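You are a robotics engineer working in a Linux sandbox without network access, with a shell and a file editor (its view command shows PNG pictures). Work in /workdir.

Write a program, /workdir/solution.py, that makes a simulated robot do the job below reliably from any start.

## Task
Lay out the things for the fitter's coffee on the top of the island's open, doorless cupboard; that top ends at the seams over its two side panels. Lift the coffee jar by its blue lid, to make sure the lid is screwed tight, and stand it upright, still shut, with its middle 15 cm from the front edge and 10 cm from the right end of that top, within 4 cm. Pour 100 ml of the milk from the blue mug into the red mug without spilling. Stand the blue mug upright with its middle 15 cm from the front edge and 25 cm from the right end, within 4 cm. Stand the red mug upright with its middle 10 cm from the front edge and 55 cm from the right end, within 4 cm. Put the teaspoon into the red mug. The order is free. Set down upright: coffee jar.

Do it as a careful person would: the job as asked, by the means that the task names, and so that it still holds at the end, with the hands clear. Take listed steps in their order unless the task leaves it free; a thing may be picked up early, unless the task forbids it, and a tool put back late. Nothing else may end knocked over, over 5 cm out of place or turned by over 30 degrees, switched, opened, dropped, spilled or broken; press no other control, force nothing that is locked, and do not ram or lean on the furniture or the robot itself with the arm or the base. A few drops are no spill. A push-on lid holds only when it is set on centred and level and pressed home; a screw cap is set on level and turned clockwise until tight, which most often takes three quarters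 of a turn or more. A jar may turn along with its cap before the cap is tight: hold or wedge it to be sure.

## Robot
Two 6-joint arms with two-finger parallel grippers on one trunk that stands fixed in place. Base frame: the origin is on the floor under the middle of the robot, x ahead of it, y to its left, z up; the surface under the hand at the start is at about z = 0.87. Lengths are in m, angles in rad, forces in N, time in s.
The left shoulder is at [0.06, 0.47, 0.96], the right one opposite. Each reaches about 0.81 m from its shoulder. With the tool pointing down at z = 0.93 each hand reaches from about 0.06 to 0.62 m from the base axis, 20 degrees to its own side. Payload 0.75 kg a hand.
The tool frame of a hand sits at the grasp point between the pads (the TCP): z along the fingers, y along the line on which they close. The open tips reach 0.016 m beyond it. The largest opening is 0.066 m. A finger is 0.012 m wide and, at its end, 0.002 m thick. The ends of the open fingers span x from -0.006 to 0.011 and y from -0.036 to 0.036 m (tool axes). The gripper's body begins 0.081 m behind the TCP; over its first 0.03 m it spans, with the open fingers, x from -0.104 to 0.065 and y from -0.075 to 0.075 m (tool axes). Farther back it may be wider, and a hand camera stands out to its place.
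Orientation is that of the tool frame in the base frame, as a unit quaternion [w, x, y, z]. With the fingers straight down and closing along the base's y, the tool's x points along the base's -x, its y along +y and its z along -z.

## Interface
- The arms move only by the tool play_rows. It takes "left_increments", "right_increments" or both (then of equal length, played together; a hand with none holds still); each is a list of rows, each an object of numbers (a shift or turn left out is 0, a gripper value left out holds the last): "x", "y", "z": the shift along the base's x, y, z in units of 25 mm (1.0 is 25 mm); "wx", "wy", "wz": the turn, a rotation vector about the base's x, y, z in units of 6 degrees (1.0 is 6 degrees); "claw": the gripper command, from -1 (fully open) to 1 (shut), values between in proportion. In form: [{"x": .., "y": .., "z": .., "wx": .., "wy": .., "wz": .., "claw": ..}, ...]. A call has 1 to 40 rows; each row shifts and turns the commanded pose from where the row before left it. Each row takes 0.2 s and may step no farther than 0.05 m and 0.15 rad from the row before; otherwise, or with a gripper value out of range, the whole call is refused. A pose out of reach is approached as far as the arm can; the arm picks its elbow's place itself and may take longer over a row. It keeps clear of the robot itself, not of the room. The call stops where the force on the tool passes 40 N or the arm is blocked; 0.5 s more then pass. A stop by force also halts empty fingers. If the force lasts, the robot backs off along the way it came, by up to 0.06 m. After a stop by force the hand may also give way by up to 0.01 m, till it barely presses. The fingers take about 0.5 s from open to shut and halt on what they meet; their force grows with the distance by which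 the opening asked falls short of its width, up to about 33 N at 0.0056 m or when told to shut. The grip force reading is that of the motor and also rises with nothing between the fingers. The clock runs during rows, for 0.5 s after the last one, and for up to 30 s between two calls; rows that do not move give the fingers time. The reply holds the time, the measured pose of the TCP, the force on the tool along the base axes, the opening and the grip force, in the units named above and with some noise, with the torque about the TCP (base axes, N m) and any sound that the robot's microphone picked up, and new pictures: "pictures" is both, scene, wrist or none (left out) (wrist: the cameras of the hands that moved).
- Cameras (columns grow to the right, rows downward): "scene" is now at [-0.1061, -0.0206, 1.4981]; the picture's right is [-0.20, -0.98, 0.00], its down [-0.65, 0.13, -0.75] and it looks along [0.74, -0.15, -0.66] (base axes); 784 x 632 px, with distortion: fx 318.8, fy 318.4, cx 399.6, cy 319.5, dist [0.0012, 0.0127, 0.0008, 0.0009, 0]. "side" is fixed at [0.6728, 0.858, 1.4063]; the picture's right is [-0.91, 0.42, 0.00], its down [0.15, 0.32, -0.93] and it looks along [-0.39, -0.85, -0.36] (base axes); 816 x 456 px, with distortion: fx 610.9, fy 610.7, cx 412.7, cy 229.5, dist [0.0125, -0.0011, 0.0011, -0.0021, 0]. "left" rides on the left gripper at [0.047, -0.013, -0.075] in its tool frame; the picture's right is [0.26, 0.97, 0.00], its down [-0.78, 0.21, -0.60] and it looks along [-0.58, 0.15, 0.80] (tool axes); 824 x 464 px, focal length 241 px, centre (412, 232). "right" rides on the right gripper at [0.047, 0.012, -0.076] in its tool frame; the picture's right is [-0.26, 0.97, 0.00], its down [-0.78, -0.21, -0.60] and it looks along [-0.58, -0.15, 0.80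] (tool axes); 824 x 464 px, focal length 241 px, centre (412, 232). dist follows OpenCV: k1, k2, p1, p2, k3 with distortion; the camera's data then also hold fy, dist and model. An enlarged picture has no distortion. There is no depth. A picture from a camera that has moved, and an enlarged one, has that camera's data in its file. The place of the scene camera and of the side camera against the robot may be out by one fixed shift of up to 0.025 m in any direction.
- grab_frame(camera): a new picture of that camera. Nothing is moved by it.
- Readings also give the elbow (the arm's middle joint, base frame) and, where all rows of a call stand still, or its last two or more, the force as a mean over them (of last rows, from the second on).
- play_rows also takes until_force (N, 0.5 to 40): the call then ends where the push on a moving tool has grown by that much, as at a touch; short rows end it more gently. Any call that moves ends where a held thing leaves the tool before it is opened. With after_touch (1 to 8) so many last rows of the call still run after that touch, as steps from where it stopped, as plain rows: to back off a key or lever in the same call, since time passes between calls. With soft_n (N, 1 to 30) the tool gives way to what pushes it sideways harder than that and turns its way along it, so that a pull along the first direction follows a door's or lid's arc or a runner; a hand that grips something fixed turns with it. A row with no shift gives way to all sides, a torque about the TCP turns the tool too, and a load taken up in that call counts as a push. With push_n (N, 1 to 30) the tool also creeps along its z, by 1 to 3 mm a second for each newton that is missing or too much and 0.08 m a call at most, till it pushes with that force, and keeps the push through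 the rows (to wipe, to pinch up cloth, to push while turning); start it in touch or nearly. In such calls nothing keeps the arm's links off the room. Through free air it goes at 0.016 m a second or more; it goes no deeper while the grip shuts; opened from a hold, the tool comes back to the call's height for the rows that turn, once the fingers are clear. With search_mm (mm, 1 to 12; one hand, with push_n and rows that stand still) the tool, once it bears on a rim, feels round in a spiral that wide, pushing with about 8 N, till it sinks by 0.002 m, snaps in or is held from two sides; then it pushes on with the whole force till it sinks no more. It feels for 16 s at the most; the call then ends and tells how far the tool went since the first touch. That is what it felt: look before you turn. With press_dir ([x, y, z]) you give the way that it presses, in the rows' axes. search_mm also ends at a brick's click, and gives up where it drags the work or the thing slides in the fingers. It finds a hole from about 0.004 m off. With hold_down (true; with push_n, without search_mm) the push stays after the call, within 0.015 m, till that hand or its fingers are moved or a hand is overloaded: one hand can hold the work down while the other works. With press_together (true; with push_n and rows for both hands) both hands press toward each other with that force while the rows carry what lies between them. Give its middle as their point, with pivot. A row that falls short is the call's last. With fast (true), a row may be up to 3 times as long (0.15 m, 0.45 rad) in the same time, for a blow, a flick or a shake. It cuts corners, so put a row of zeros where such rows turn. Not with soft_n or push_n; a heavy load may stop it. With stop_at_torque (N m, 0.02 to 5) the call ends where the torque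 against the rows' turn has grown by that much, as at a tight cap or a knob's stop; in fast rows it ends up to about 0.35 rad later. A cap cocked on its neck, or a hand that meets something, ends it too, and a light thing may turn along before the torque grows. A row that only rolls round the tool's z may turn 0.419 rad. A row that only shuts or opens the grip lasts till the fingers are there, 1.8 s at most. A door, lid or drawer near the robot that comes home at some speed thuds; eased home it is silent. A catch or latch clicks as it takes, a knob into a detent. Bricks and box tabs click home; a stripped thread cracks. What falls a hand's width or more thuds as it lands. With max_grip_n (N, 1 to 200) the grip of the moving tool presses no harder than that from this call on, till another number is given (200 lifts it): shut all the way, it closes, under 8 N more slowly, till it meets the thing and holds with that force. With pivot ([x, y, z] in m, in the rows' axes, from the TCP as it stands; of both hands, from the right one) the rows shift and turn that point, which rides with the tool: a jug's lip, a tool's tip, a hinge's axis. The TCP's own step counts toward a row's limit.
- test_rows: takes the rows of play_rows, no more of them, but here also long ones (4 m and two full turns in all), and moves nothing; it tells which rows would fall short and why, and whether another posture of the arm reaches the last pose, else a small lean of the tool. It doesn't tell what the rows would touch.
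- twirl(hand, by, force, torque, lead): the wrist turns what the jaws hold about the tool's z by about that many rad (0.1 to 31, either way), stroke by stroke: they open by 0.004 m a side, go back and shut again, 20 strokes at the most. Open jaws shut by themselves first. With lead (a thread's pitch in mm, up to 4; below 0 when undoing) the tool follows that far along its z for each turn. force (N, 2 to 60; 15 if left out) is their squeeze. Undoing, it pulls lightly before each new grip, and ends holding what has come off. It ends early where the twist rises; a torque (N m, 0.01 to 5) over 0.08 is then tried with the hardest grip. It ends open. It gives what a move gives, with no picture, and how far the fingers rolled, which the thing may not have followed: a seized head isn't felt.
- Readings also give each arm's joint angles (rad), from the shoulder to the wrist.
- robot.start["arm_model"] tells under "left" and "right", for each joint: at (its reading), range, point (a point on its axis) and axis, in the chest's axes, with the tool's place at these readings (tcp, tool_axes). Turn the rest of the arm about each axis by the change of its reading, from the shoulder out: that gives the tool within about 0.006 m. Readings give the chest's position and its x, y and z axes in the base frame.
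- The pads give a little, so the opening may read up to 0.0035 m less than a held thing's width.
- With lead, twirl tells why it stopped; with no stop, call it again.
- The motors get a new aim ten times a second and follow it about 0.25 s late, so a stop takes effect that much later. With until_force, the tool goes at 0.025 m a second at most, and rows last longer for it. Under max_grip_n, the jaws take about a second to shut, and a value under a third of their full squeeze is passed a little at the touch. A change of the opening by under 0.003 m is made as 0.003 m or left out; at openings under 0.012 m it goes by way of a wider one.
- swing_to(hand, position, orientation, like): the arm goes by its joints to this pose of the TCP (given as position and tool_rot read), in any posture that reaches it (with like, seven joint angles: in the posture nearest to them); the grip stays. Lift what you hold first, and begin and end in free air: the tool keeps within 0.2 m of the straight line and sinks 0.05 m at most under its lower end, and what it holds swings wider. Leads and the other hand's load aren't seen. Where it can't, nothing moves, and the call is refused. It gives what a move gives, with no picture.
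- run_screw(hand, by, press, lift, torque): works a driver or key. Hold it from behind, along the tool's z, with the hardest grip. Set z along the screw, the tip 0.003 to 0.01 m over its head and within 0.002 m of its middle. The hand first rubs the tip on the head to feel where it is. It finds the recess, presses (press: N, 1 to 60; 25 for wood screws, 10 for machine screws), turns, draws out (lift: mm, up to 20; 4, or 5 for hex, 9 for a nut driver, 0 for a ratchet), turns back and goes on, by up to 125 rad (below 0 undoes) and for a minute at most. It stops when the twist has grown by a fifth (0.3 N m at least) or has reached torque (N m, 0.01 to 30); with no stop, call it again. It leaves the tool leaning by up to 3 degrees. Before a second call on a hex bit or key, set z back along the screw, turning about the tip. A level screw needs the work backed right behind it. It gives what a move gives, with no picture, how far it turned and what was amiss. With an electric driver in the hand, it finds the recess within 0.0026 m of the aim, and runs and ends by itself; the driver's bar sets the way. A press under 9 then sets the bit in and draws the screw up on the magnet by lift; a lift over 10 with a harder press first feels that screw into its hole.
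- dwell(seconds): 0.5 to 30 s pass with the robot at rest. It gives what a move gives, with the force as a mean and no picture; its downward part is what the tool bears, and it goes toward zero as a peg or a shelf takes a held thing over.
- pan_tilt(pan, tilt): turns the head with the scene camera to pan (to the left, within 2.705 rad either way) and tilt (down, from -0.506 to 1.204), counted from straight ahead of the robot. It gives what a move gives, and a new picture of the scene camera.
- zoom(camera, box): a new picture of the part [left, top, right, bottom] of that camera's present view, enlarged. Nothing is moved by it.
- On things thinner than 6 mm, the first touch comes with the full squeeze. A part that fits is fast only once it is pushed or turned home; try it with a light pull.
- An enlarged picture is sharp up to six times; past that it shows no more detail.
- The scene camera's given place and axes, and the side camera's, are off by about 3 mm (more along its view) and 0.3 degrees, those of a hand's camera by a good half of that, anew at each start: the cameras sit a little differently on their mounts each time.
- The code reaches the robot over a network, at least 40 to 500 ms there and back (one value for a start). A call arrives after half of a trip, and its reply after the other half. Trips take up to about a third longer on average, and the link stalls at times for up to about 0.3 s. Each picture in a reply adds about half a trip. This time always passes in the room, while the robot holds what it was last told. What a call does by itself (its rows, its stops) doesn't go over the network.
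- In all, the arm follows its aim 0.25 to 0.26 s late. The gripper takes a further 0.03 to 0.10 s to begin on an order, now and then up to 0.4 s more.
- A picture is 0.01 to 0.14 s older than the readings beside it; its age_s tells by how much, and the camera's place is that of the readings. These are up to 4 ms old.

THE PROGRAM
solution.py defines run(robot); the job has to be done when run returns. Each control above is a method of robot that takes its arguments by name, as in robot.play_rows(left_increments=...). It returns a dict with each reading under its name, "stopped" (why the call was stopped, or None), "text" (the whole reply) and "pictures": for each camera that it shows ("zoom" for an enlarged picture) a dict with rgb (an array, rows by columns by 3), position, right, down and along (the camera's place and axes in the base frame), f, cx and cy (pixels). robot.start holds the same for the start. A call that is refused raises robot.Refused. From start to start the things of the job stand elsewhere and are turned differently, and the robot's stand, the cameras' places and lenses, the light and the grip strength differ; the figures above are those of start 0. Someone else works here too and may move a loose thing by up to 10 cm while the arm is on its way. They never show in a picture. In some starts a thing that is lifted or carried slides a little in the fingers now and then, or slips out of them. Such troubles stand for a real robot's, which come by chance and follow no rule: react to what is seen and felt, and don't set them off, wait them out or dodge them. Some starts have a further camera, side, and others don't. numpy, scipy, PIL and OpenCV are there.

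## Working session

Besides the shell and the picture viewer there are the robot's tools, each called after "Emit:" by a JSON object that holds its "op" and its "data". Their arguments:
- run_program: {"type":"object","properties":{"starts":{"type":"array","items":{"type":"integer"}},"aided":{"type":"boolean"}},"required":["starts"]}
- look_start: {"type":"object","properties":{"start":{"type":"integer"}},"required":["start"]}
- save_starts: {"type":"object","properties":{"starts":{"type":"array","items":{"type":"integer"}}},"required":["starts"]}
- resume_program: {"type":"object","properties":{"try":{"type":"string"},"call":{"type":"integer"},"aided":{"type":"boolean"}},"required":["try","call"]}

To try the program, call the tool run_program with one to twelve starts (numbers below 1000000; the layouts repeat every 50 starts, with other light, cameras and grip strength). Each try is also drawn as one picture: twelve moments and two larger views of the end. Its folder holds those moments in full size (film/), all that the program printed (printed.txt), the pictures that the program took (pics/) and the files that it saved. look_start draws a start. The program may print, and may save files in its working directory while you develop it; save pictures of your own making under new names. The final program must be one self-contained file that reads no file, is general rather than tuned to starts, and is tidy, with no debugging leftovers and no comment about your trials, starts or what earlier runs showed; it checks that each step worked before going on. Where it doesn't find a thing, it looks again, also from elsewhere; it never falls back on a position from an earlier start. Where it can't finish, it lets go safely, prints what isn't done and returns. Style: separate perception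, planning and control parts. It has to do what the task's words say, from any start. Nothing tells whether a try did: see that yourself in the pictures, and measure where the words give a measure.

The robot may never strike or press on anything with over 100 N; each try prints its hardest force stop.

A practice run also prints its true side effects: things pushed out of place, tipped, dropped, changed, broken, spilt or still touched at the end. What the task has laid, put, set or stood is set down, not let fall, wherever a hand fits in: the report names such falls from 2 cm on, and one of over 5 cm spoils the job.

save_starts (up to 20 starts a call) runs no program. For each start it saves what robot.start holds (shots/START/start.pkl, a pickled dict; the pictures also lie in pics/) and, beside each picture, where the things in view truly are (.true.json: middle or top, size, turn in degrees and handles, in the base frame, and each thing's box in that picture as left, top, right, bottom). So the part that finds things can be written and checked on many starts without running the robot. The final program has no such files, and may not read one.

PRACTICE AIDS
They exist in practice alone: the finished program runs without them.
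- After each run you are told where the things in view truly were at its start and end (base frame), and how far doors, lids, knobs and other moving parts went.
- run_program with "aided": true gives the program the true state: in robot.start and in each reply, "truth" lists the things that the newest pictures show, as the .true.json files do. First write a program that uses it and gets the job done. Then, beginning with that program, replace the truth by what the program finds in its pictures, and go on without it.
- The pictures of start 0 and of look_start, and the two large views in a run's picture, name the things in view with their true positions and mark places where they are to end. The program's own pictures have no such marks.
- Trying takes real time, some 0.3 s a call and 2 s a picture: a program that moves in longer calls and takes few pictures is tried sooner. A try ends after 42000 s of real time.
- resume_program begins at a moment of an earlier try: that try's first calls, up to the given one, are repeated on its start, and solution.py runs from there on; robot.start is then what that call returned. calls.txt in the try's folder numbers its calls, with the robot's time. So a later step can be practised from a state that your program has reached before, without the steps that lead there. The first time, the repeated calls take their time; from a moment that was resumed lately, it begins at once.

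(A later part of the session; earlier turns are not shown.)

```bash
cd /workdir; sed -n 1,260p dev/src/e_job.py
```

```text
# ======================================================================================
# The job
# ======================================================================================

HEAD_POSES = [(-0.1, 0.88), (-0.35, 0.8), (0.15, 0.95)]
GOOD_FIT = {JAR: 0.55, BLUE: 0.42, RED: 0.38, SPOON: 0.28}
PLACE_TOLERANCE, MILK_TOLERANCE = 0.019, 8.0
TILT_ALLOWANCE = deg(3.0)  # milk stands a little higher than the lip before it runs


def headed(name, p):
    """A frame in the middle of a thing's upper face that leaves out the turn about its axis."""
    return pose(carried(p, head_of(name)), swing(Z, p[:3, 2]))


def on_table(p):
    return pose(place(p) * (1, 1, 0) + TABLE * Z, about(Z, heading(p)))


class Job:
    def __init__(self, robot):
        self.head = Head(robot)
        self.arms = {side: Arm(robot, side) for side in ("left", "right")}
        self.limbs = [arm.limb for arm in self.arms.values()]
        self.world, self.handles, self.jar_lifted = None, {}, False
        self.dipped, self.spoon_in_red = False, None  # the latter in the red mug's frame
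        self.all_milk, self.in_blue, self.in_red = None, None, 0.0
        self.pours, self.gauged = 0, False

    def note(self, name, p):
        self.world.things[name] = p
        if name == RED and self.spoon_in_red is not None:
            self.world.things[STANDING] = p @ self.spoon_in_red

    # ---- Looking from the head -------------------------------------------------------

    def overview(self):
        view = self.head.look(carried(self.world.top, np.vstack(
            [grid((-0.05, TOP_DEPTH + 0.02), (-0.04, TOP_WIDTH + 0.04), z).reshape(-1, 3) for z in (0, 0.12)])))
        for arm in self.arms.values():
            arm.hide_in(view)
        return view

    def find_the_top(self):
        """Find the top, and the scene camera's true height from the things that stand on it."""
        feet = grid(np.arange(0.15, 0.68, 0.007), np.arange(-0.55, 0.42, 0.007), TABLE).reshape(-1, 3)
        for pan, tilt in HEAD_POSES:
            self.head.aim(pan, tilt)
            view = self.head.look(grid((0.17, 0.66), (-0.58, 0.42), TABLE))
            fits = {n: best_fit(view, KINDS[n], search_round(view, KINDS[n], feet), 0.002, 0.03) for n in GOALS}
            errors = [place(p)[2] - TABLE for n, (p, fit) in fits.items() if fit > GOOD_FIT[n]]
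            error = np.median(errors) if errors else 0.0
            self.head.too_high += error
            view.camera = shifted(view.camera, -error * Z)
            top = find_top(view)
            if top is not None:
                self.world = World(top)
                return
        raise Trouble("the cupboard's top was not found")

    def spot(self, view, name, exact=True):
        """Where this picture shows the thing standing or lying on the top, or None."""
        world, old = self.world, self.world.things.get(name)
        if name == SPOON:
            p, fit = find_spoon(view, world, old, 0.008) if old is not None else (None, 0)
            if fit < GOOD_FIT[SPOON] + 0.05:
                p, fit = find_spoon(view, world)
                hidden = [view.shows(view.project(carried(q, SPOON_LINES * (1, 0, 1)))).mean() < 0.9
                          for q in (p, p if old is None else old)]
                fit = 0 if hidden[0] else fit - 0.15 * hidden[1]
        else:
            feet = carried(world.top, grid(np.arange(0, TOP_DEPTH + 0.02, 0.006),
                                           np.arange(-0.05, TOP_WIDTH + 0.06, 0.006)).reshape(-1, 3))
            p, fit = best_fit(view, KINDS[name], search_round(view, KINDS[name], feet),
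                              *((0.002, 0.001) if exact else (0.05, 0.02)))
        others = world.without(name, SPOON, STANDING).things.values()
        if fit < GOOD_FIT[name] or any(norm(place(p) - place(other)) < 0.04 for other in others):
            return None
        p = on_table(p)
        if name in MUGS:
            votes = handle_votes(view, name, p)
            if old is not None and norm(place(old) - place(p)) < 0.02:
                votes += 2 * np.cos(deg(np.arange(0, 360, 5.0)) - heading(old))
            self.handles[name], p = votes, with_handle(p, votes)
        return p

    def loose_things(self):
        taken = [arm.hand.name for arm in self.arms.values() if arm.hand.holding]
        taken += [SPOON] * (self.spoon_in_red is not None)
        return [name for name in (JAR, BLUE, RED, SPOON) if name not in taken]

    def views(self):
        """The usual view; then, for what that doesn't show, with the head turned and from the hands."""
        yield self.overview(), True
        for pan, tilt in HEAD_POSES[1:] + HEAD_POSES[:1]:
            self.head.aim(pan, tilt)
            yield self.overview(), True
        for arm, across in ((self.arms["left"], 0.50), (self.arms["right"], 0.18)):
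            middle = carried(self.world.top, (TOP_DEPTH / 2, across, 0))
            self.travel(arm, arm.limb.overlooking(middle, 0, 0.27))
            view = arm.look(middle + grid((-0.15, 0.15), (-0.22, 0.22)))
            self.rest(arm)
            yield view, False

    def survey(self):
        """With the arms at rest, find everything anew."""
        missing = self.loose_things()
        for view, exact in self.views():
            for name in list(missing):
                p = self.spot(view, name, exact)
                if p is not None:
                    self.note(name, p)
                    missing.remove(name)
            if not missing:
                break
        self.world = self.world.without(*missing)

    def glance(self):
        """While an arm is at work, note what can be seen, and tell whether anything has been moved."""
        view, moved = self.overview(), False
        for name in self.loose_things():
            p, old = self.spot(view, name), self.world.things.get(name)
            if p is not None and old is not None and norm(place(p) - place(old)) > 0.012:
                self.note(name, p)
                moved = True
        return moved

    def locate_load(self, arm, view=None):
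        """See where the held thing truly is, and so the hand; tell whether it could be seen."""
        name, expected = arm.hand.name, arm.load
        if name == SPOON:
            return False
        view = view or self.head.look(around(name, expected, 0.04))
        seen, fit = fit_round(view, KINDS[name], expected, 0.06, 0.01)
        if fit < GOOD_FIT[name] + 0.05 or norm(place(seen) - place(expected)) > 0.03:
            return False
        arm.correct(expected, seen)
        return True

    # ---- Looking from the hand -------------------------------------------------------

    def sight(self, arm, name, within):
        """Find a thing with the hand's camera, and learn from it where the hand truly is."""
        known, kind = self.world.things[name], KINDS[name]
        view = arm.look(around(name, known, within + 0.005))
        if name == SPOON:
            seen, fit = find_spoon(view, self.world, known, within)
        else:
            seen, fit = best_fit(view, kind, search_near(view, kind, known, within), 0.06, 0.02)
        # Full fingers leave only a narrow gap to look through.
        if fit < GOOD_FIT[name] * (0.6 if arm.hand.holding else 1) or tilt_of(seen) > deg(12):
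            raise Trouble(f"the {name} is not where it was seen")
        shift = carried(seen, head_of(name)) - carried(known, head_of(name))
        if abs(shift[2]) > 0.022 or norm(shift) > 0.02 and arm.limb.sighted and not arm.hand.holding:
            arm.limb.sighted = False
            raise Trouble(f"the {name} may have been moved")
        if name == SPOON:
            self.note(name, pose(place(known), axes_of(seen)))
        elif name in MUGS and not arm.hand.holding:
            self.note(name, with_handle(known, self.handles[name] + handle_votes(view, name, seen)))
        arm.correct(headed(name, seen), headed(name, known))
        if not arm.hand.holding:
            arm.limb.sighted = True
            for limb in self.limbs:
                if limb is arm.limb or not limb.sighted:
                    limb.offset = limb.usual_offset = arm.limb.offset
        return view, seen

    def check_hold(self, arm):
        """Make sure that the thing is still in the fingers, and see how it sits there now."""
        name = arm.hand.name
        if not arm.grips():
            raise Slip(f"the {name} is not in the fingers")
        if name != SPOON:
            view = arm.look(around(name, arm.load, 0.01))
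            seen, fit = fit_round(view, KINDS[name], arm.load, 0.1, 0.02)
            if fit < 0.8 * GOOD_FIT[name]:
                raise Slip(f"the {name} doesn't sit in the fingers as it should")
            arm.hand = replace(arm.hand, grip=np.linalg.inv(seen) @ arm.tool)

    def look_into(self, name):
        """Close views into a standing mug, from the head and from the nearer hand, each with the mug's pose."""
        known = self.world.things[name]
        view = self.head.look(around(name, known, 0.02))
        from_head = view, fit_round(view, KINDS[name], known, 0.003, 0.003)[0]
        arm = min(self.arms.values(), key=lambda a: a.limb.distance(place(known)))
        self.travel(arm, arm.limb.overlooking(place(known), 0.07, 0.21))
        from_hand = self.sight(arm, name, 0.035)
        self.rest(arm)
        return from_head, from_hand

    # ---- Handling --------------------------------------------------------------------

    def travel(self, arm, target, opening=None):
        path = self.world and plan_travel(arm.hand, arm.tool, target, self.world, TIGHT)
        if path is None:
            path = travel_path(arm.limb, arm.tool, target, 0.1 * (place(arm.tool)[2] < TABLE + 0.22), 0)
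        arm.follow(path[1:], opening)

    def rest(self, arm):
        arm.hand = Hand(arm.limb)
        if norm(place(arm.read) - place(arm.limb.rest)) > 0.02:
            self.travel(arm, arm.limb.as_true(arm.limb.rest), 0.066)
        arm.limb.offset = arm.limb.usual_offset

    def reach_for(self, arm, plan):
        """Hover over the thing and make sure that the plan still holds."""
        name = plan.hand.name
        arm.follow(plan.approach[1:])
        if self.glance():
            raise Trouble("something was moved")
        self.sight(arm, name, 0.035)
        tool = self.world.things[name] @ plan.hand.grip
        if not np.isfinite(stop_cost(plan.hand, tool[None], self.world, TIGHT)[0]):
            raise Trouble(f"the {name} has to be taken in another way")

    def straddle_lid(self, arm, tool):
        """The lid is nearly as wide as the jaws open: they go down beside it and advance by sight."""
        back = unit(tool[:3, 0] * (1, 1, 0))
        arm.move(shifted(backed_off(JAR, tool), 0.024 * back), within=0.002)
        self.sight(arm, JAR, 0.012)
        for short in (0.024, 0.015, 0.008, 0):
            arm.move(shifted(tool, short * back), 0.005, within=(0.003, 0.0008, 0.004))
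            self.sight(arm, JAR, 0.012)
        if norm(place(arm.tool) - place(tool)) > 0.008:
            raise Trouble("the lid is not between the fingers")

    def lower_fingers(self, arm, name, grip):
        """Bring the fingers down over a mug's wall, or to the top on both sides of the spoon."""
        arm.move(backed_off(name, self.world.things[name] @ grip), within=0.002, opening=OPENING[name])
        self.sight(arm, name, 0.012)
        tool = self.world.things[name] @ grip
        if name == SPOON:
            arm.move(shifted(tool, 0.024 * Z), 0.006, within=0.002)
            arm.move(shifted(tool, 0.012 * Z), 0.004)
            arm.touch_down(place(arm.tool)[2] - place(tool)[2])
        else:
            arm.move(tool, 0.007, within=0.002)

    def grasp(self, arm, hand):
        name = hand.name
        arm.hand = replace(hand, holding=False)
        if name == JAR:
            self.straddle_lid(arm, self.world.things[name] @ hand.grip)
        else:
            self.lower_fingers(arm, name, hand.grip)
        arm.set_fingers(0)
        if not arm.grips():
            raise Trouble(f"the fingers missed the {name}")
        arm.hand, self.world = hand, self.world.without(name)
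        arm.move(shifted(arm.tool, LIFT * Z), 0.005)
        self.check_hold(arm)

    def carry(self, arm, errand_in):
        """Take the held thing to where the errand is done, and give the plan that was followed."""
        for _ in range(4):
            plan = plan_errand([(0, arm.hand, arm.tool)], errand_in(self.world), self.world, TIGHT)
            if plan is None:
                break
            try:
```

```bash
cd /workdir; sed -n 260,500p dev/src/e_job.py; cat dev/src/z_debug.py
```

```text
            try:
                arm.follow(plan.carry[1:])
            except Halt as halt:  # a stretched arm's friction can read as a push
                print(f"While carrying the {arm.hand.name}: {halt}.")
                arm.move(shifted(arm.tool, max(TABLE + LIFT - place(arm.load)[2], 0) * Z), 0.005)
                plan = None
            self.check_hold(arm)
            if not self.glance() and plan:
                return plan
        raise Trouble(f"there is no clear way for the {arm.hand.name}")

    def set_down(self, arm, end):
        self.locate_load(arm)
        end = pose(place(end), about(Z, heading(arm.load)))
        arm.move(shifted(end, 0.009 * Z) @ arm.hand.grip, 0.006)
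        arm.touch_down(place(arm.load)[2] - TABLE)
        self.note(arm.hand.name, end)
        self.let_go(arm)

    def let_go(self, arm):
        name = arm.hand.name
        arm.hand = replace(arm.hand, holding=False)
        arm.relax()
        arm.set_fingers(OPENING[name])
        arm.move(backed_off(name, arm.tool, 0.008), 0.007)
        self.rest(arm)

    def lift_jar(self, arm):
        """Raise the jar well clear of the top, hanging by its lid."""
        low = arm.tool
        arm.move(shifted(low, 0.05 * Z))
        self.check_hold(arm)
        self.jar_lifted = True
        arm.move(low)

    # ---- Milk and spoon --------------------------------------------------------------

    def milk_in(self, name):
        """The milk in a standing mug, or None where its line isn't plain."""
        from_head, from_hand = self.look_into(name)
        found = (milk_level_from_afar(*from_head), milk_level_from_above(*from_hand))
        levels = [level for level, plainness in found if plainness > 0.35]
        if not levels:
            return None
        return mug_holds(np.mean(levels) if np.ptp(levels) < 0.003 else levels[-1])

    def gauge(self):
        """Measure the milk. What was poured shows in the tilt reached and in the levels of both mugs."""
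        blue = self.milk_in(BLUE)
        if not self.pours:
            self.all_milk, self.in_blue = blue, blue or 1.7 * MILK
        else:
            gone = self.all_milk and blue and self.all_milk - blue
            estimates = [amount for amount in (self.milk_in(RED), gone) if amount is not None]
            self.in_red = np.median(estimates + [self.in_red] * bool(self.all_milk or not estimates))
            self.all_milk = self.all_milk or self.in_blue + self.in_red
            self.in_blue = self.all_milk - self.in_red
        self.gauged = True

    def line_up(self, arm, errand, direction):
        """Bring the blue mug's lip over the red one, with both in one picture."""
        for _ in range(4):
            known = self.world.things[RED]
            view = self.head.look(np.vstack([around(RED, known, 0.03), around(BLUE, arm.load, 0.03)]))
            if not self.locate_load(arm, view):
                raise Trouble("the blue mug can't be seen over the red one")
            view.hide(carried(arm.load, skin(KINDS[BLUE])))
            red, fit = fit_round(view, KINDS[RED], known, 0.003, 0.002)
            if fit < 0.7 * GOOD_FIT[RED] or norm(place(red) - place(known)) > 0.012:
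                raise Trouble("the red mug is not where it was seen")
            self.note(RED, pose(place(red), axes_of(known)))
            target = pour_poses(arm.hand, self.world.things[RED], direction, errand.ready_tilt)
            if norm(place(target) - place(arm.tool)) < 0.004 and norm(turn_between(arm.tool, target)) < deg(2):
                return
            arm.move(target, 0.006, within=0.002)
        raise Trouble("the blue mug didn't come to rest over the red one")

    def pour(self, arm, errand, direction):
        """Tip the mug till it can hold only what is to stay in it."""
        self.line_up(arm, errand, direction)
        amount = min(MILK - self.in_red, self.in_blue - 3)
        last = min(brim_tilt(self.in_blue - amount) + TILT_ALLOWANCE + deg(self.pours), deg(90))
        count = int((last - errand.ready_tilt) / deg(2)) + 1
        down = np.r_[np.linspace(errand.ready_tilt, last, count + 1)[1:], [last] * 8]
        up = np.r_[np.arange(last - deg(5), deg(35), -deg(5)), [deg(35)] * 4]
        self.in_blue, self.in_red = self.in_blue - amount, self.in_red + amount
        self.pours, self.gauged = self.pours + 1, False
        try:
            arm.follow(pour_poses(arm.hand, self.world.things[RED], direction, down))
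        finally:
            arm.follow(pour_poses(arm.hand, self.world.things[RED], direction, up[up < tilt_of(arm.load)]))

    def after_pouring(self, world):
        """The blue mug goes where the right arm can take it, and out of the spoon's way."""
        dip = SPOON in world.things and plan_take(self.limbs, SPOON, Dip(), world)
        return put_anywhere(BLUE, world, place(world.things[RED]), self.arms["right"].limb,
                            keep_clear=room_needed(dip, world) if dip else None)

    def dip(self, arm, end):
        self.dipped = True
        for within in (0.035, 0.012):
            self.sight(arm, RED, within)
            arm.move(Dip.finish(arm.hand, end, self.world)[0], within=0.002)
        arm.follow(Dip.finish(arm.hand, end, self.world)[1:])
        self.check_hold(arm)
        self.let_go(arm)
        if not self.sees_spoon_in_red():
            raise Trouble("the spoon can't be seen in the red mug")

    def sees_spoon_in_red(self):
        votes = np.max([standing_spoon_votes(*look) for look in self.look_into(RED)], 0)
        if votes.max() > 0.6:
            red = self.world.things[RED]
            self.spoon_in_red = np.linalg.inv(red) @ with_handle(red, votes)
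            self.world = self.world.without(SPOON)
            self.note(RED, red)
        return self.spoon_in_red is not None

    # ---- The order of work -----------------------------------------------------------

    def attempt(self, name, errand_in, fixed=()):
        """Do an errand with a thing, or a move that clears the way for it."""
        if any(needed not in self.world.things for needed in (name, *fixed)):
            raise Trouble("a thing can't be found")
        plan = plan_step(self.limbs, name, errand_in, self.world, fixed)
        if plan is None:
            raise Trouble(f"no way was found to handle the {name}")
        try:
            self.carry_out(plan)
        except Trouble as trouble:
            if not isinstance(trouble, Slip):
                plan.hand.limb.failures.append((plan.hand.name, plan.hand.grip))
            raise

    def carry_out(self, plan):
        arm, name, errand = self.arms[plan.hand.limb.side], plan.hand.name, plan.errand

        def require_firm_hold(slide):
            if place(arm.hand.grip)[2] > place(plan.hand.grip)[2] + slide:
                raise Slip(f"the {name} has slid in the fingers and has to be taken anew")

        self.reach_for(arm, plan)
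        self.grasp(arm, plan.hand)
        if isinstance(errand, Pour):
            require_firm_hold(0.008)
            direction = self.carry(arm, lambda world: errand).end
            require_firm_hold(0.020)
            self.pour(arm, errand, direction)
            self.set_down(arm, self.carry(arm, self.after_pouring).end)
        elif isinstance(errand, Dip):
            self.dip(arm, self.carry(arm, lambda world: errand).end)
        else:
            end = self.carry(arm, lambda world: errand).end
            if name == JAR and not self.jar_lifted and norm(place(end) - self.world.goal(JAR)) < PLACE_TOLERANCE:
                require_firm_hold(0.007)
                self.lift_jar(arm)
            self.set_down(arm, end)

    def recover(self, arm):
        """After trouble: set down what is still held, and bring the arm to rest."""
        name = arm.hand.name
        if arm.hand.holding and arm.grips():
            self.glance()
            errand = put_anywhere(name, self.world, place(arm.load), arm.limb)
            plan = plan_errand([(0, arm.hand, arm.tool)], errand, self.world, TIGHT)
            if plan:
                arm.follow(plan.carry[1:])
            self.set_down(arm, plan.end if plan else on_table(arm.load))
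        elif name:
            self.let_go(arm)
        else:
            self.rest(arm)

    def make_safe(self):
        for arm in self.arms.values():
            for _ in range(3):
                try:
                    self.recover(arm)
                    break
                except Trouble as trouble:
                    print(f"While freeing the {arm.side} arm: {trouble}.")

    def stands(self, name):
        return name in self.world.things and self.world.miss(name) < PLACE_TOLERANCE

    def stand(self, name):
        self.attempt(name, functools.partial(put_at_goal, name))

    def pour_milk(self):
        if any(name not in self.world.things for name in MUGS) or self.spoon_in_red is not None:
            raise Trouble("the mugs are not ready")
        if not self.gauged:
            self.gauge()
        else:
            self.attempt(BLUE, lambda world: Pour(max(brim_tilt(self.in_blue) - deg(14), deg(30))), (RED,))

    def put_spoon_in(self):
        may_be_in = RED in self.world.things and (self.dipped or SPOON not in self.world.things)
        if not (may_be_in and self.sees_spoon_in_red()):
            self.attempt(SPOON, lambda world: Dip(), (RED,))

    def steps(self):
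        """Each step's words, whether it is done, and how to work on it."""
        return [("lifting the jar and standing it in its place",
                 lambda: self.jar_lifted and self.stands(JAR), lambda: self.stand(JAR)),
                ("standing the red mug in its place", lambda: self.stands(RED), lambda: self.stand(RED)),
                ("pouring the milk", lambda: self.gauged and self.in_red > MILK - MILK_TOLERANCE, self.pour_milk),
                ("putting the spoon into the red mug", lambda: self.spoon_in_red is not None, self.put_spoon_in),
                ("standing the blue mug in its place", lambda: self.stands(BLUE), lambda: self.stand(BLUE))]

    def work(self):
        self.make_safe()
        self.find_the_top()
        self.survey()
        for _, (words, done, work_on) in itertools.product(range(3), self.steps()):
            troubles = 0
            for _ in range(14):
                if done() or troubles == 4:
                    break
                try:
                    work_on()
                except Trouble as trouble:
                    print(f"While {words}: {trouble}.")
                    troubles += not isinstance(trouble, Slip)
                    self.make_safe()
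                self.survey()


def run(robot):
    job = Job(robot)
    try:
        job.work()
    except Trouble as trouble:
        print(f"Giving up: {trouble}.")
        job.make_safe()
    undone = [words for words, done, _ in job.steps() if job.world is None or not done()]
    print("Not done: " + "; ".join(undone) + "." if undone else "The coffee things are laid out.")


# ================= DEBUG (dev builds only) =================
import time as _time, pickle as _pickle, os as _os
np.set_printoptions(precision=1, suppress=True, linewidth=200)
_LOG = open('log.txt', 'w'); _S = dict(truth={}, clock=0, n=0, pic=0, rec=[], looks=[]); _CFG = dict(replay=None, record=False)
def log(*a):
    print(f"[{_S['n']} t{_S['clock']:.0f}]", *a, file=_LOG, flush=True)
def _truth(name):
    return _S['truth'].get(name)
class _Proxy:
    def __init__(s, r):
        s._r = r; s.start = r.start; s.Refused = r.Refused; s._old = []
        if _CFG['replay']:
            path, n = _CFG['replay']; old = _pickle.load(open(path + '/replies.pkl', 'rb')); s.start = old[0]; s._old = old[1:n + 1]
        s._see(s.start)
    def _see(s, rep):
        _S['rec'].append(rep); _S['clock'] = rep.get('clock', _S['clock']); _S['last_reply'] = rep
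        if rep.get('stopped'): log('STOPPED', str(rep['stopped'])[:80], [np.round(rep[k + '_position'], 3).tolist() for k in ('left', 'right')])
        for k in ('left', 'right'):
            if k + '_force' in rep and norm(np.array(rep[k + '_force'])) > 34 and _S.get('F' + k) != round(rep[k + '_position'][2], 3): _S['F' + k] = round(rep[k + '_position'][2], 3); log('   force', k, np.round(rep[k + '_force']), 'elbow', rep[k + '_joint angles'][3])
        t = rep.get('text', ''); W = ('thud', 'heard', 'sound', 'click', 'crack', 'short')
        if any(w in t for w in W): log('SOUND', [l[:200] for l in t.split('\n') if any(w in l for w in W)])
        if rep.get('truth'):
            T = rep['truth'] if isinstance(rep['truth'], list) else rep['truth']['things']; _S['mugs'] = [t for t in T if t['name'] == 'mug']
            for t in T: _S['truth'][t['name']] = t
    def __getattr__(s, k):
        f = getattr(s._r, k)
        def call(**kw):
            rep = s._old.pop(0) if s._old else f(**kw); _S['n'] += 1; s._see(rep); return rep
        return call
def _wrap(cls, name, after=None, before=None):
    f = getattr(cls, name)
    def g(self, *a, **k):
        b = before(self, *a, **k) if before else None
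        r = f(self, *a, **k)
        if after: after(self, r, b, *a, **k)
        return r
    setattr(cls, name, g)
def _keep(tag, view, **more):
    if len(_S['looks']) < 30 and not (tag == 'level' and len(_S['looks']) > 14): _S['looks'].append(dict(tag=tag, n=_S['n'], rgb=view.rgb.astype(np.uint8), camera=view.camera, focal=view.focal, centre=view.centre, hidden=np.packbits(view.hidden > 0), **more))
def _mm(v): return np.round(np.asarray(v) * 1e3, 1)
def _w(job): return ' '.join(f"{n.split()[0]}{np.round(job.world.on_top(place(p))[:2]*1e3).astype(int)}{np.degrees(heading(p)):.0f}" for n, p in job.world.things.items())
def _tr(name):
    if name in MUGS: return [(t['centre'], t['yaw'], t['tilt']) for t in _S.get('mugs', [])]
    t = _truth(name); return t and (t['centre'], t['yaw'], t['tilt'])
_fit0 = fit_round; _fs0 = find_spoon; _bf0 = best_fit; _sv0 = standing_spoon_votes
def fit_round(view, kind, *a, **k):
    r = _fit0(view, kind, *a, **k); _S['fit'] = r[1]; _S['last'] = (view, kind, r[0]); return r
def best_fit(view, *a, **k):
    r = _bf0(view, *a, **k); _S['fit'] = r[1]; _S['last'] = (view, None, r[0]); return r
def find_spoon(view, *a, **k):
    r = _fs0(view, *a, **k); _S['fit'] = r[1]; _S['last'] = (view, None, r[0]); return r
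def _lv(f):
    def g(view, p):
        r = f(view, p); log(f' level {r[0]*1e3:.1f} plain {r[1]:.2f} ml {mug_holds(r[0]):.0f}'); _keep('level', view, p=p); return r
    return g
milk_level_from_afar = _lv(milk_level_from_afar); milk_level_from_above = _lv(milk_level_from_above)
def standing_spoon_votes(view, p):
    r = _sv0(view, p); log(f' standing {5*np.argmax(r)} {r.max():.2f}'); _keep('standing', view, p=p, truth=_truth(SPOON)); return r
def _slant(arm): return np.degrees(Rotation.from_matrix(arm.limb.slant).as_rotvec())
_wrap(Job, 'survey', lambda j, r, b: log('survey', _w(j)))
_wrap(Job, 'gauge', lambda j, r, b: log('GAUGE all', j.all_milk, 'blue', j.in_blue, 'red', j.in_red))
_wrap(Job, 'glance', lambda j, r, b: r and log('MOVED', _w(j)))
_wrap(Job, 'find_the_top', lambda j, r, b: log('top', _mm(place(j.world.top)), np.degrees(heading(j.world.top)), 'dz', _mm(j.head.too_high)))
_wrap(Job, 'carry_out', before=lambda j, p: log('PLAN', p.hand.limb.side, p.hand.name, type(p.errand).__name__, 'lean', round(np.degrees(np.arccos(-p.hand.grip[2, 2]))), 'az', round(np.degrees(np.arctan2(p.hand.grip[1, 3], p.hand.grip[0, 3]))), 'end', _mm(j.world.on_top(place(p.end))[:2]) if isinstance(p.errand, Put) else np.degrees(p.end)))
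def _sight(j, r, b, arm, n, w):
    log(f" sight {n.split()[0]} {_S['fit']:.2f} off", _mm(arm.limb.offset), 'slant', _slant(arm), f"head {np.degrees(heading(j.world.things[n])):.0f}")
    if n == JAR: log('   lid in tool', _mm(carried(np.linalg.inv(r[0].camera @ np.linalg.inv(arm.mount)) @ r[1], 0.153 * Z)))
    if n == SPOON: _keep('spoon', r[0], p=r[1], things=dict(j.world.things), top=j.world.top)
    if arm.hand.holding: _keep('dip', r[0], p=r[1], load=arm.hand.thing_at(r[0].camera @ np.linalg.inv(arm.mount))); log('  spoon believed', _mm(carried(arm.load, 0.007 * Z)), f'{np.degrees(tilt_of(arm.load)):.0f}', 'red', _mm(place(j.world.things[RED])), _tr(SPOON), _tr(RED))
_wrap(Job, 'sight', _sight)
def _hold(j, r, b, arm):
    a, c = np.linalg.inv(b), np.linalg.inv(arm.hand.grip); h = head_of(arm.hand.name)
    log(f" hold {_S['fit']:.2f} w {arm.width*1e3:.1f} moved", _mm(carried(c, h) - carried(a, h)), np.degrees(turn_between(a, c)))
_wrap(Job, 'check_hold', _hold, lambda j, arm: arm.hand.grip)
_wrap(Job, 'locate_load', lambda j, r, b, arm, *a: log(f" locate {r} {_S['fit']:.2f} off", _mm(arm.limb.offset), 'slant', _slant(arm), f'tilt {np.degrees(tilt_of(arm.load)):.1f}'))
_wrap(Arm, 'touch_down', lambda a, r, b, e: log(f" touch exp {e*1e3:.1f} went {(b[0]-place(a.read)[2])*1e3:.1f} calls {_S['n']-b[1]}"), lambda a, e: (place(a.read)[2], _S['n']))
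_wrap(Arm, 'follow', before=lambda arm, path, *a: arm.hand.holding and len(path) > 6 and place(arm.hand.thing_at(path))[:, 2].max() > TABLE + 0.05 and log('  path z', (place(arm.hand.thing_at(path))[::3, 2] * 1e3 - 870).astype(int), 'tilt', np.degrees(tilt_of(arm.hand.thing_at(path)))[::3].astype(int)))
def _pour_before(j, arm, *a): _S['pouring'] = j
def _follow(arm, r, b, path, *a):
    j = _S.get('pouring')
    if j and arm.hand.holding and len(path) > 7 and np.allclose(path[-1], path[-5]) and tilt_of(arm.load) > deg(50):
        e = arm.load; v = j.head.look(np.vstack([around(BLUE, e, 0.02), around(RED, j.world.things[RED], 0.02)])); p, q = _fit0(v, KINDS[BLUE], e, 0.06, 0.01)
        log(f" FULL want {np.degrees(tilt_of(arm.hand.thing_at(path[-1]))):.1f} read {np.degrees(tilt_of(e)):.1f} seen {np.degrees(tilt_of(p)):.1f} q {q:.2f} d", _mm(place(p) - place(e)), [t[2] for t in _tr(BLUE)]); _S['pouring'] = None
_wrap(Job, 'pour', before=_pour_before); _wrap(Arm, 'follow', _follow)
_wrap(Arm, 'set_fingers', lambda a, r, b, o: o == 0 and log(f" shut w {a.width*1e3:.1f} shift", _mm(place(a.read) - b)), lambda a, o: place(a.read).copy())
def _rec(j):
    if j.world and 'last' in _S: _keep('trouble', _S['last'][0], p=_S['last'][2]); log('RECOVER', [(a.hand.name, a.hand.holding, a.width) for a in j.arms.values()], f"fit {_S.get('fit',0):.2f}")
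_wrap(Job, 'make_safe', before=_rec)
_move0 = Arm.move
def _move(arm, target, *a, **k):
    _S['misses'] = []; _S['target'] = target
    try: _move0(arm, target, *a, **k)
    finally:
        m = _S.pop('misses')
        if max([norm(v) for v in m] + [0]) > 6 or len(m) > 3: log('  move', arm.side, *m)
Arm.move = _move
_wrap(Arm, 'follow', lambda arm, r, b, *a: 'misses' in _S and _S['misses'].append(_mm(place(arm.tool) - place(_S['target']))))
_ov0 = Job.overview
def _ov(j):
    v = _ov0(j); _S['overview'] = v; return v
Job.overview = _ov
_wrap(Job, 'glance', lambda j, r, b: r and _keep('glance', _S['overview'], things=dict(j.world.things), top=j.world.top))
_print0 = print
def print(*a, **k):
    _print0(*a, **k)
    if 'file' not in k: log('PRINT', *a)
_run0 = run
def run(robot):
    try: _run0(_Proxy(robot))
    finally:
        _pickle.dump(_S['looks'], open('looks.pkl', 'wb'))
        if _CFG['record']: _pickle.dump(_S['rec'], open('replies.pkl', 'wb'))
```

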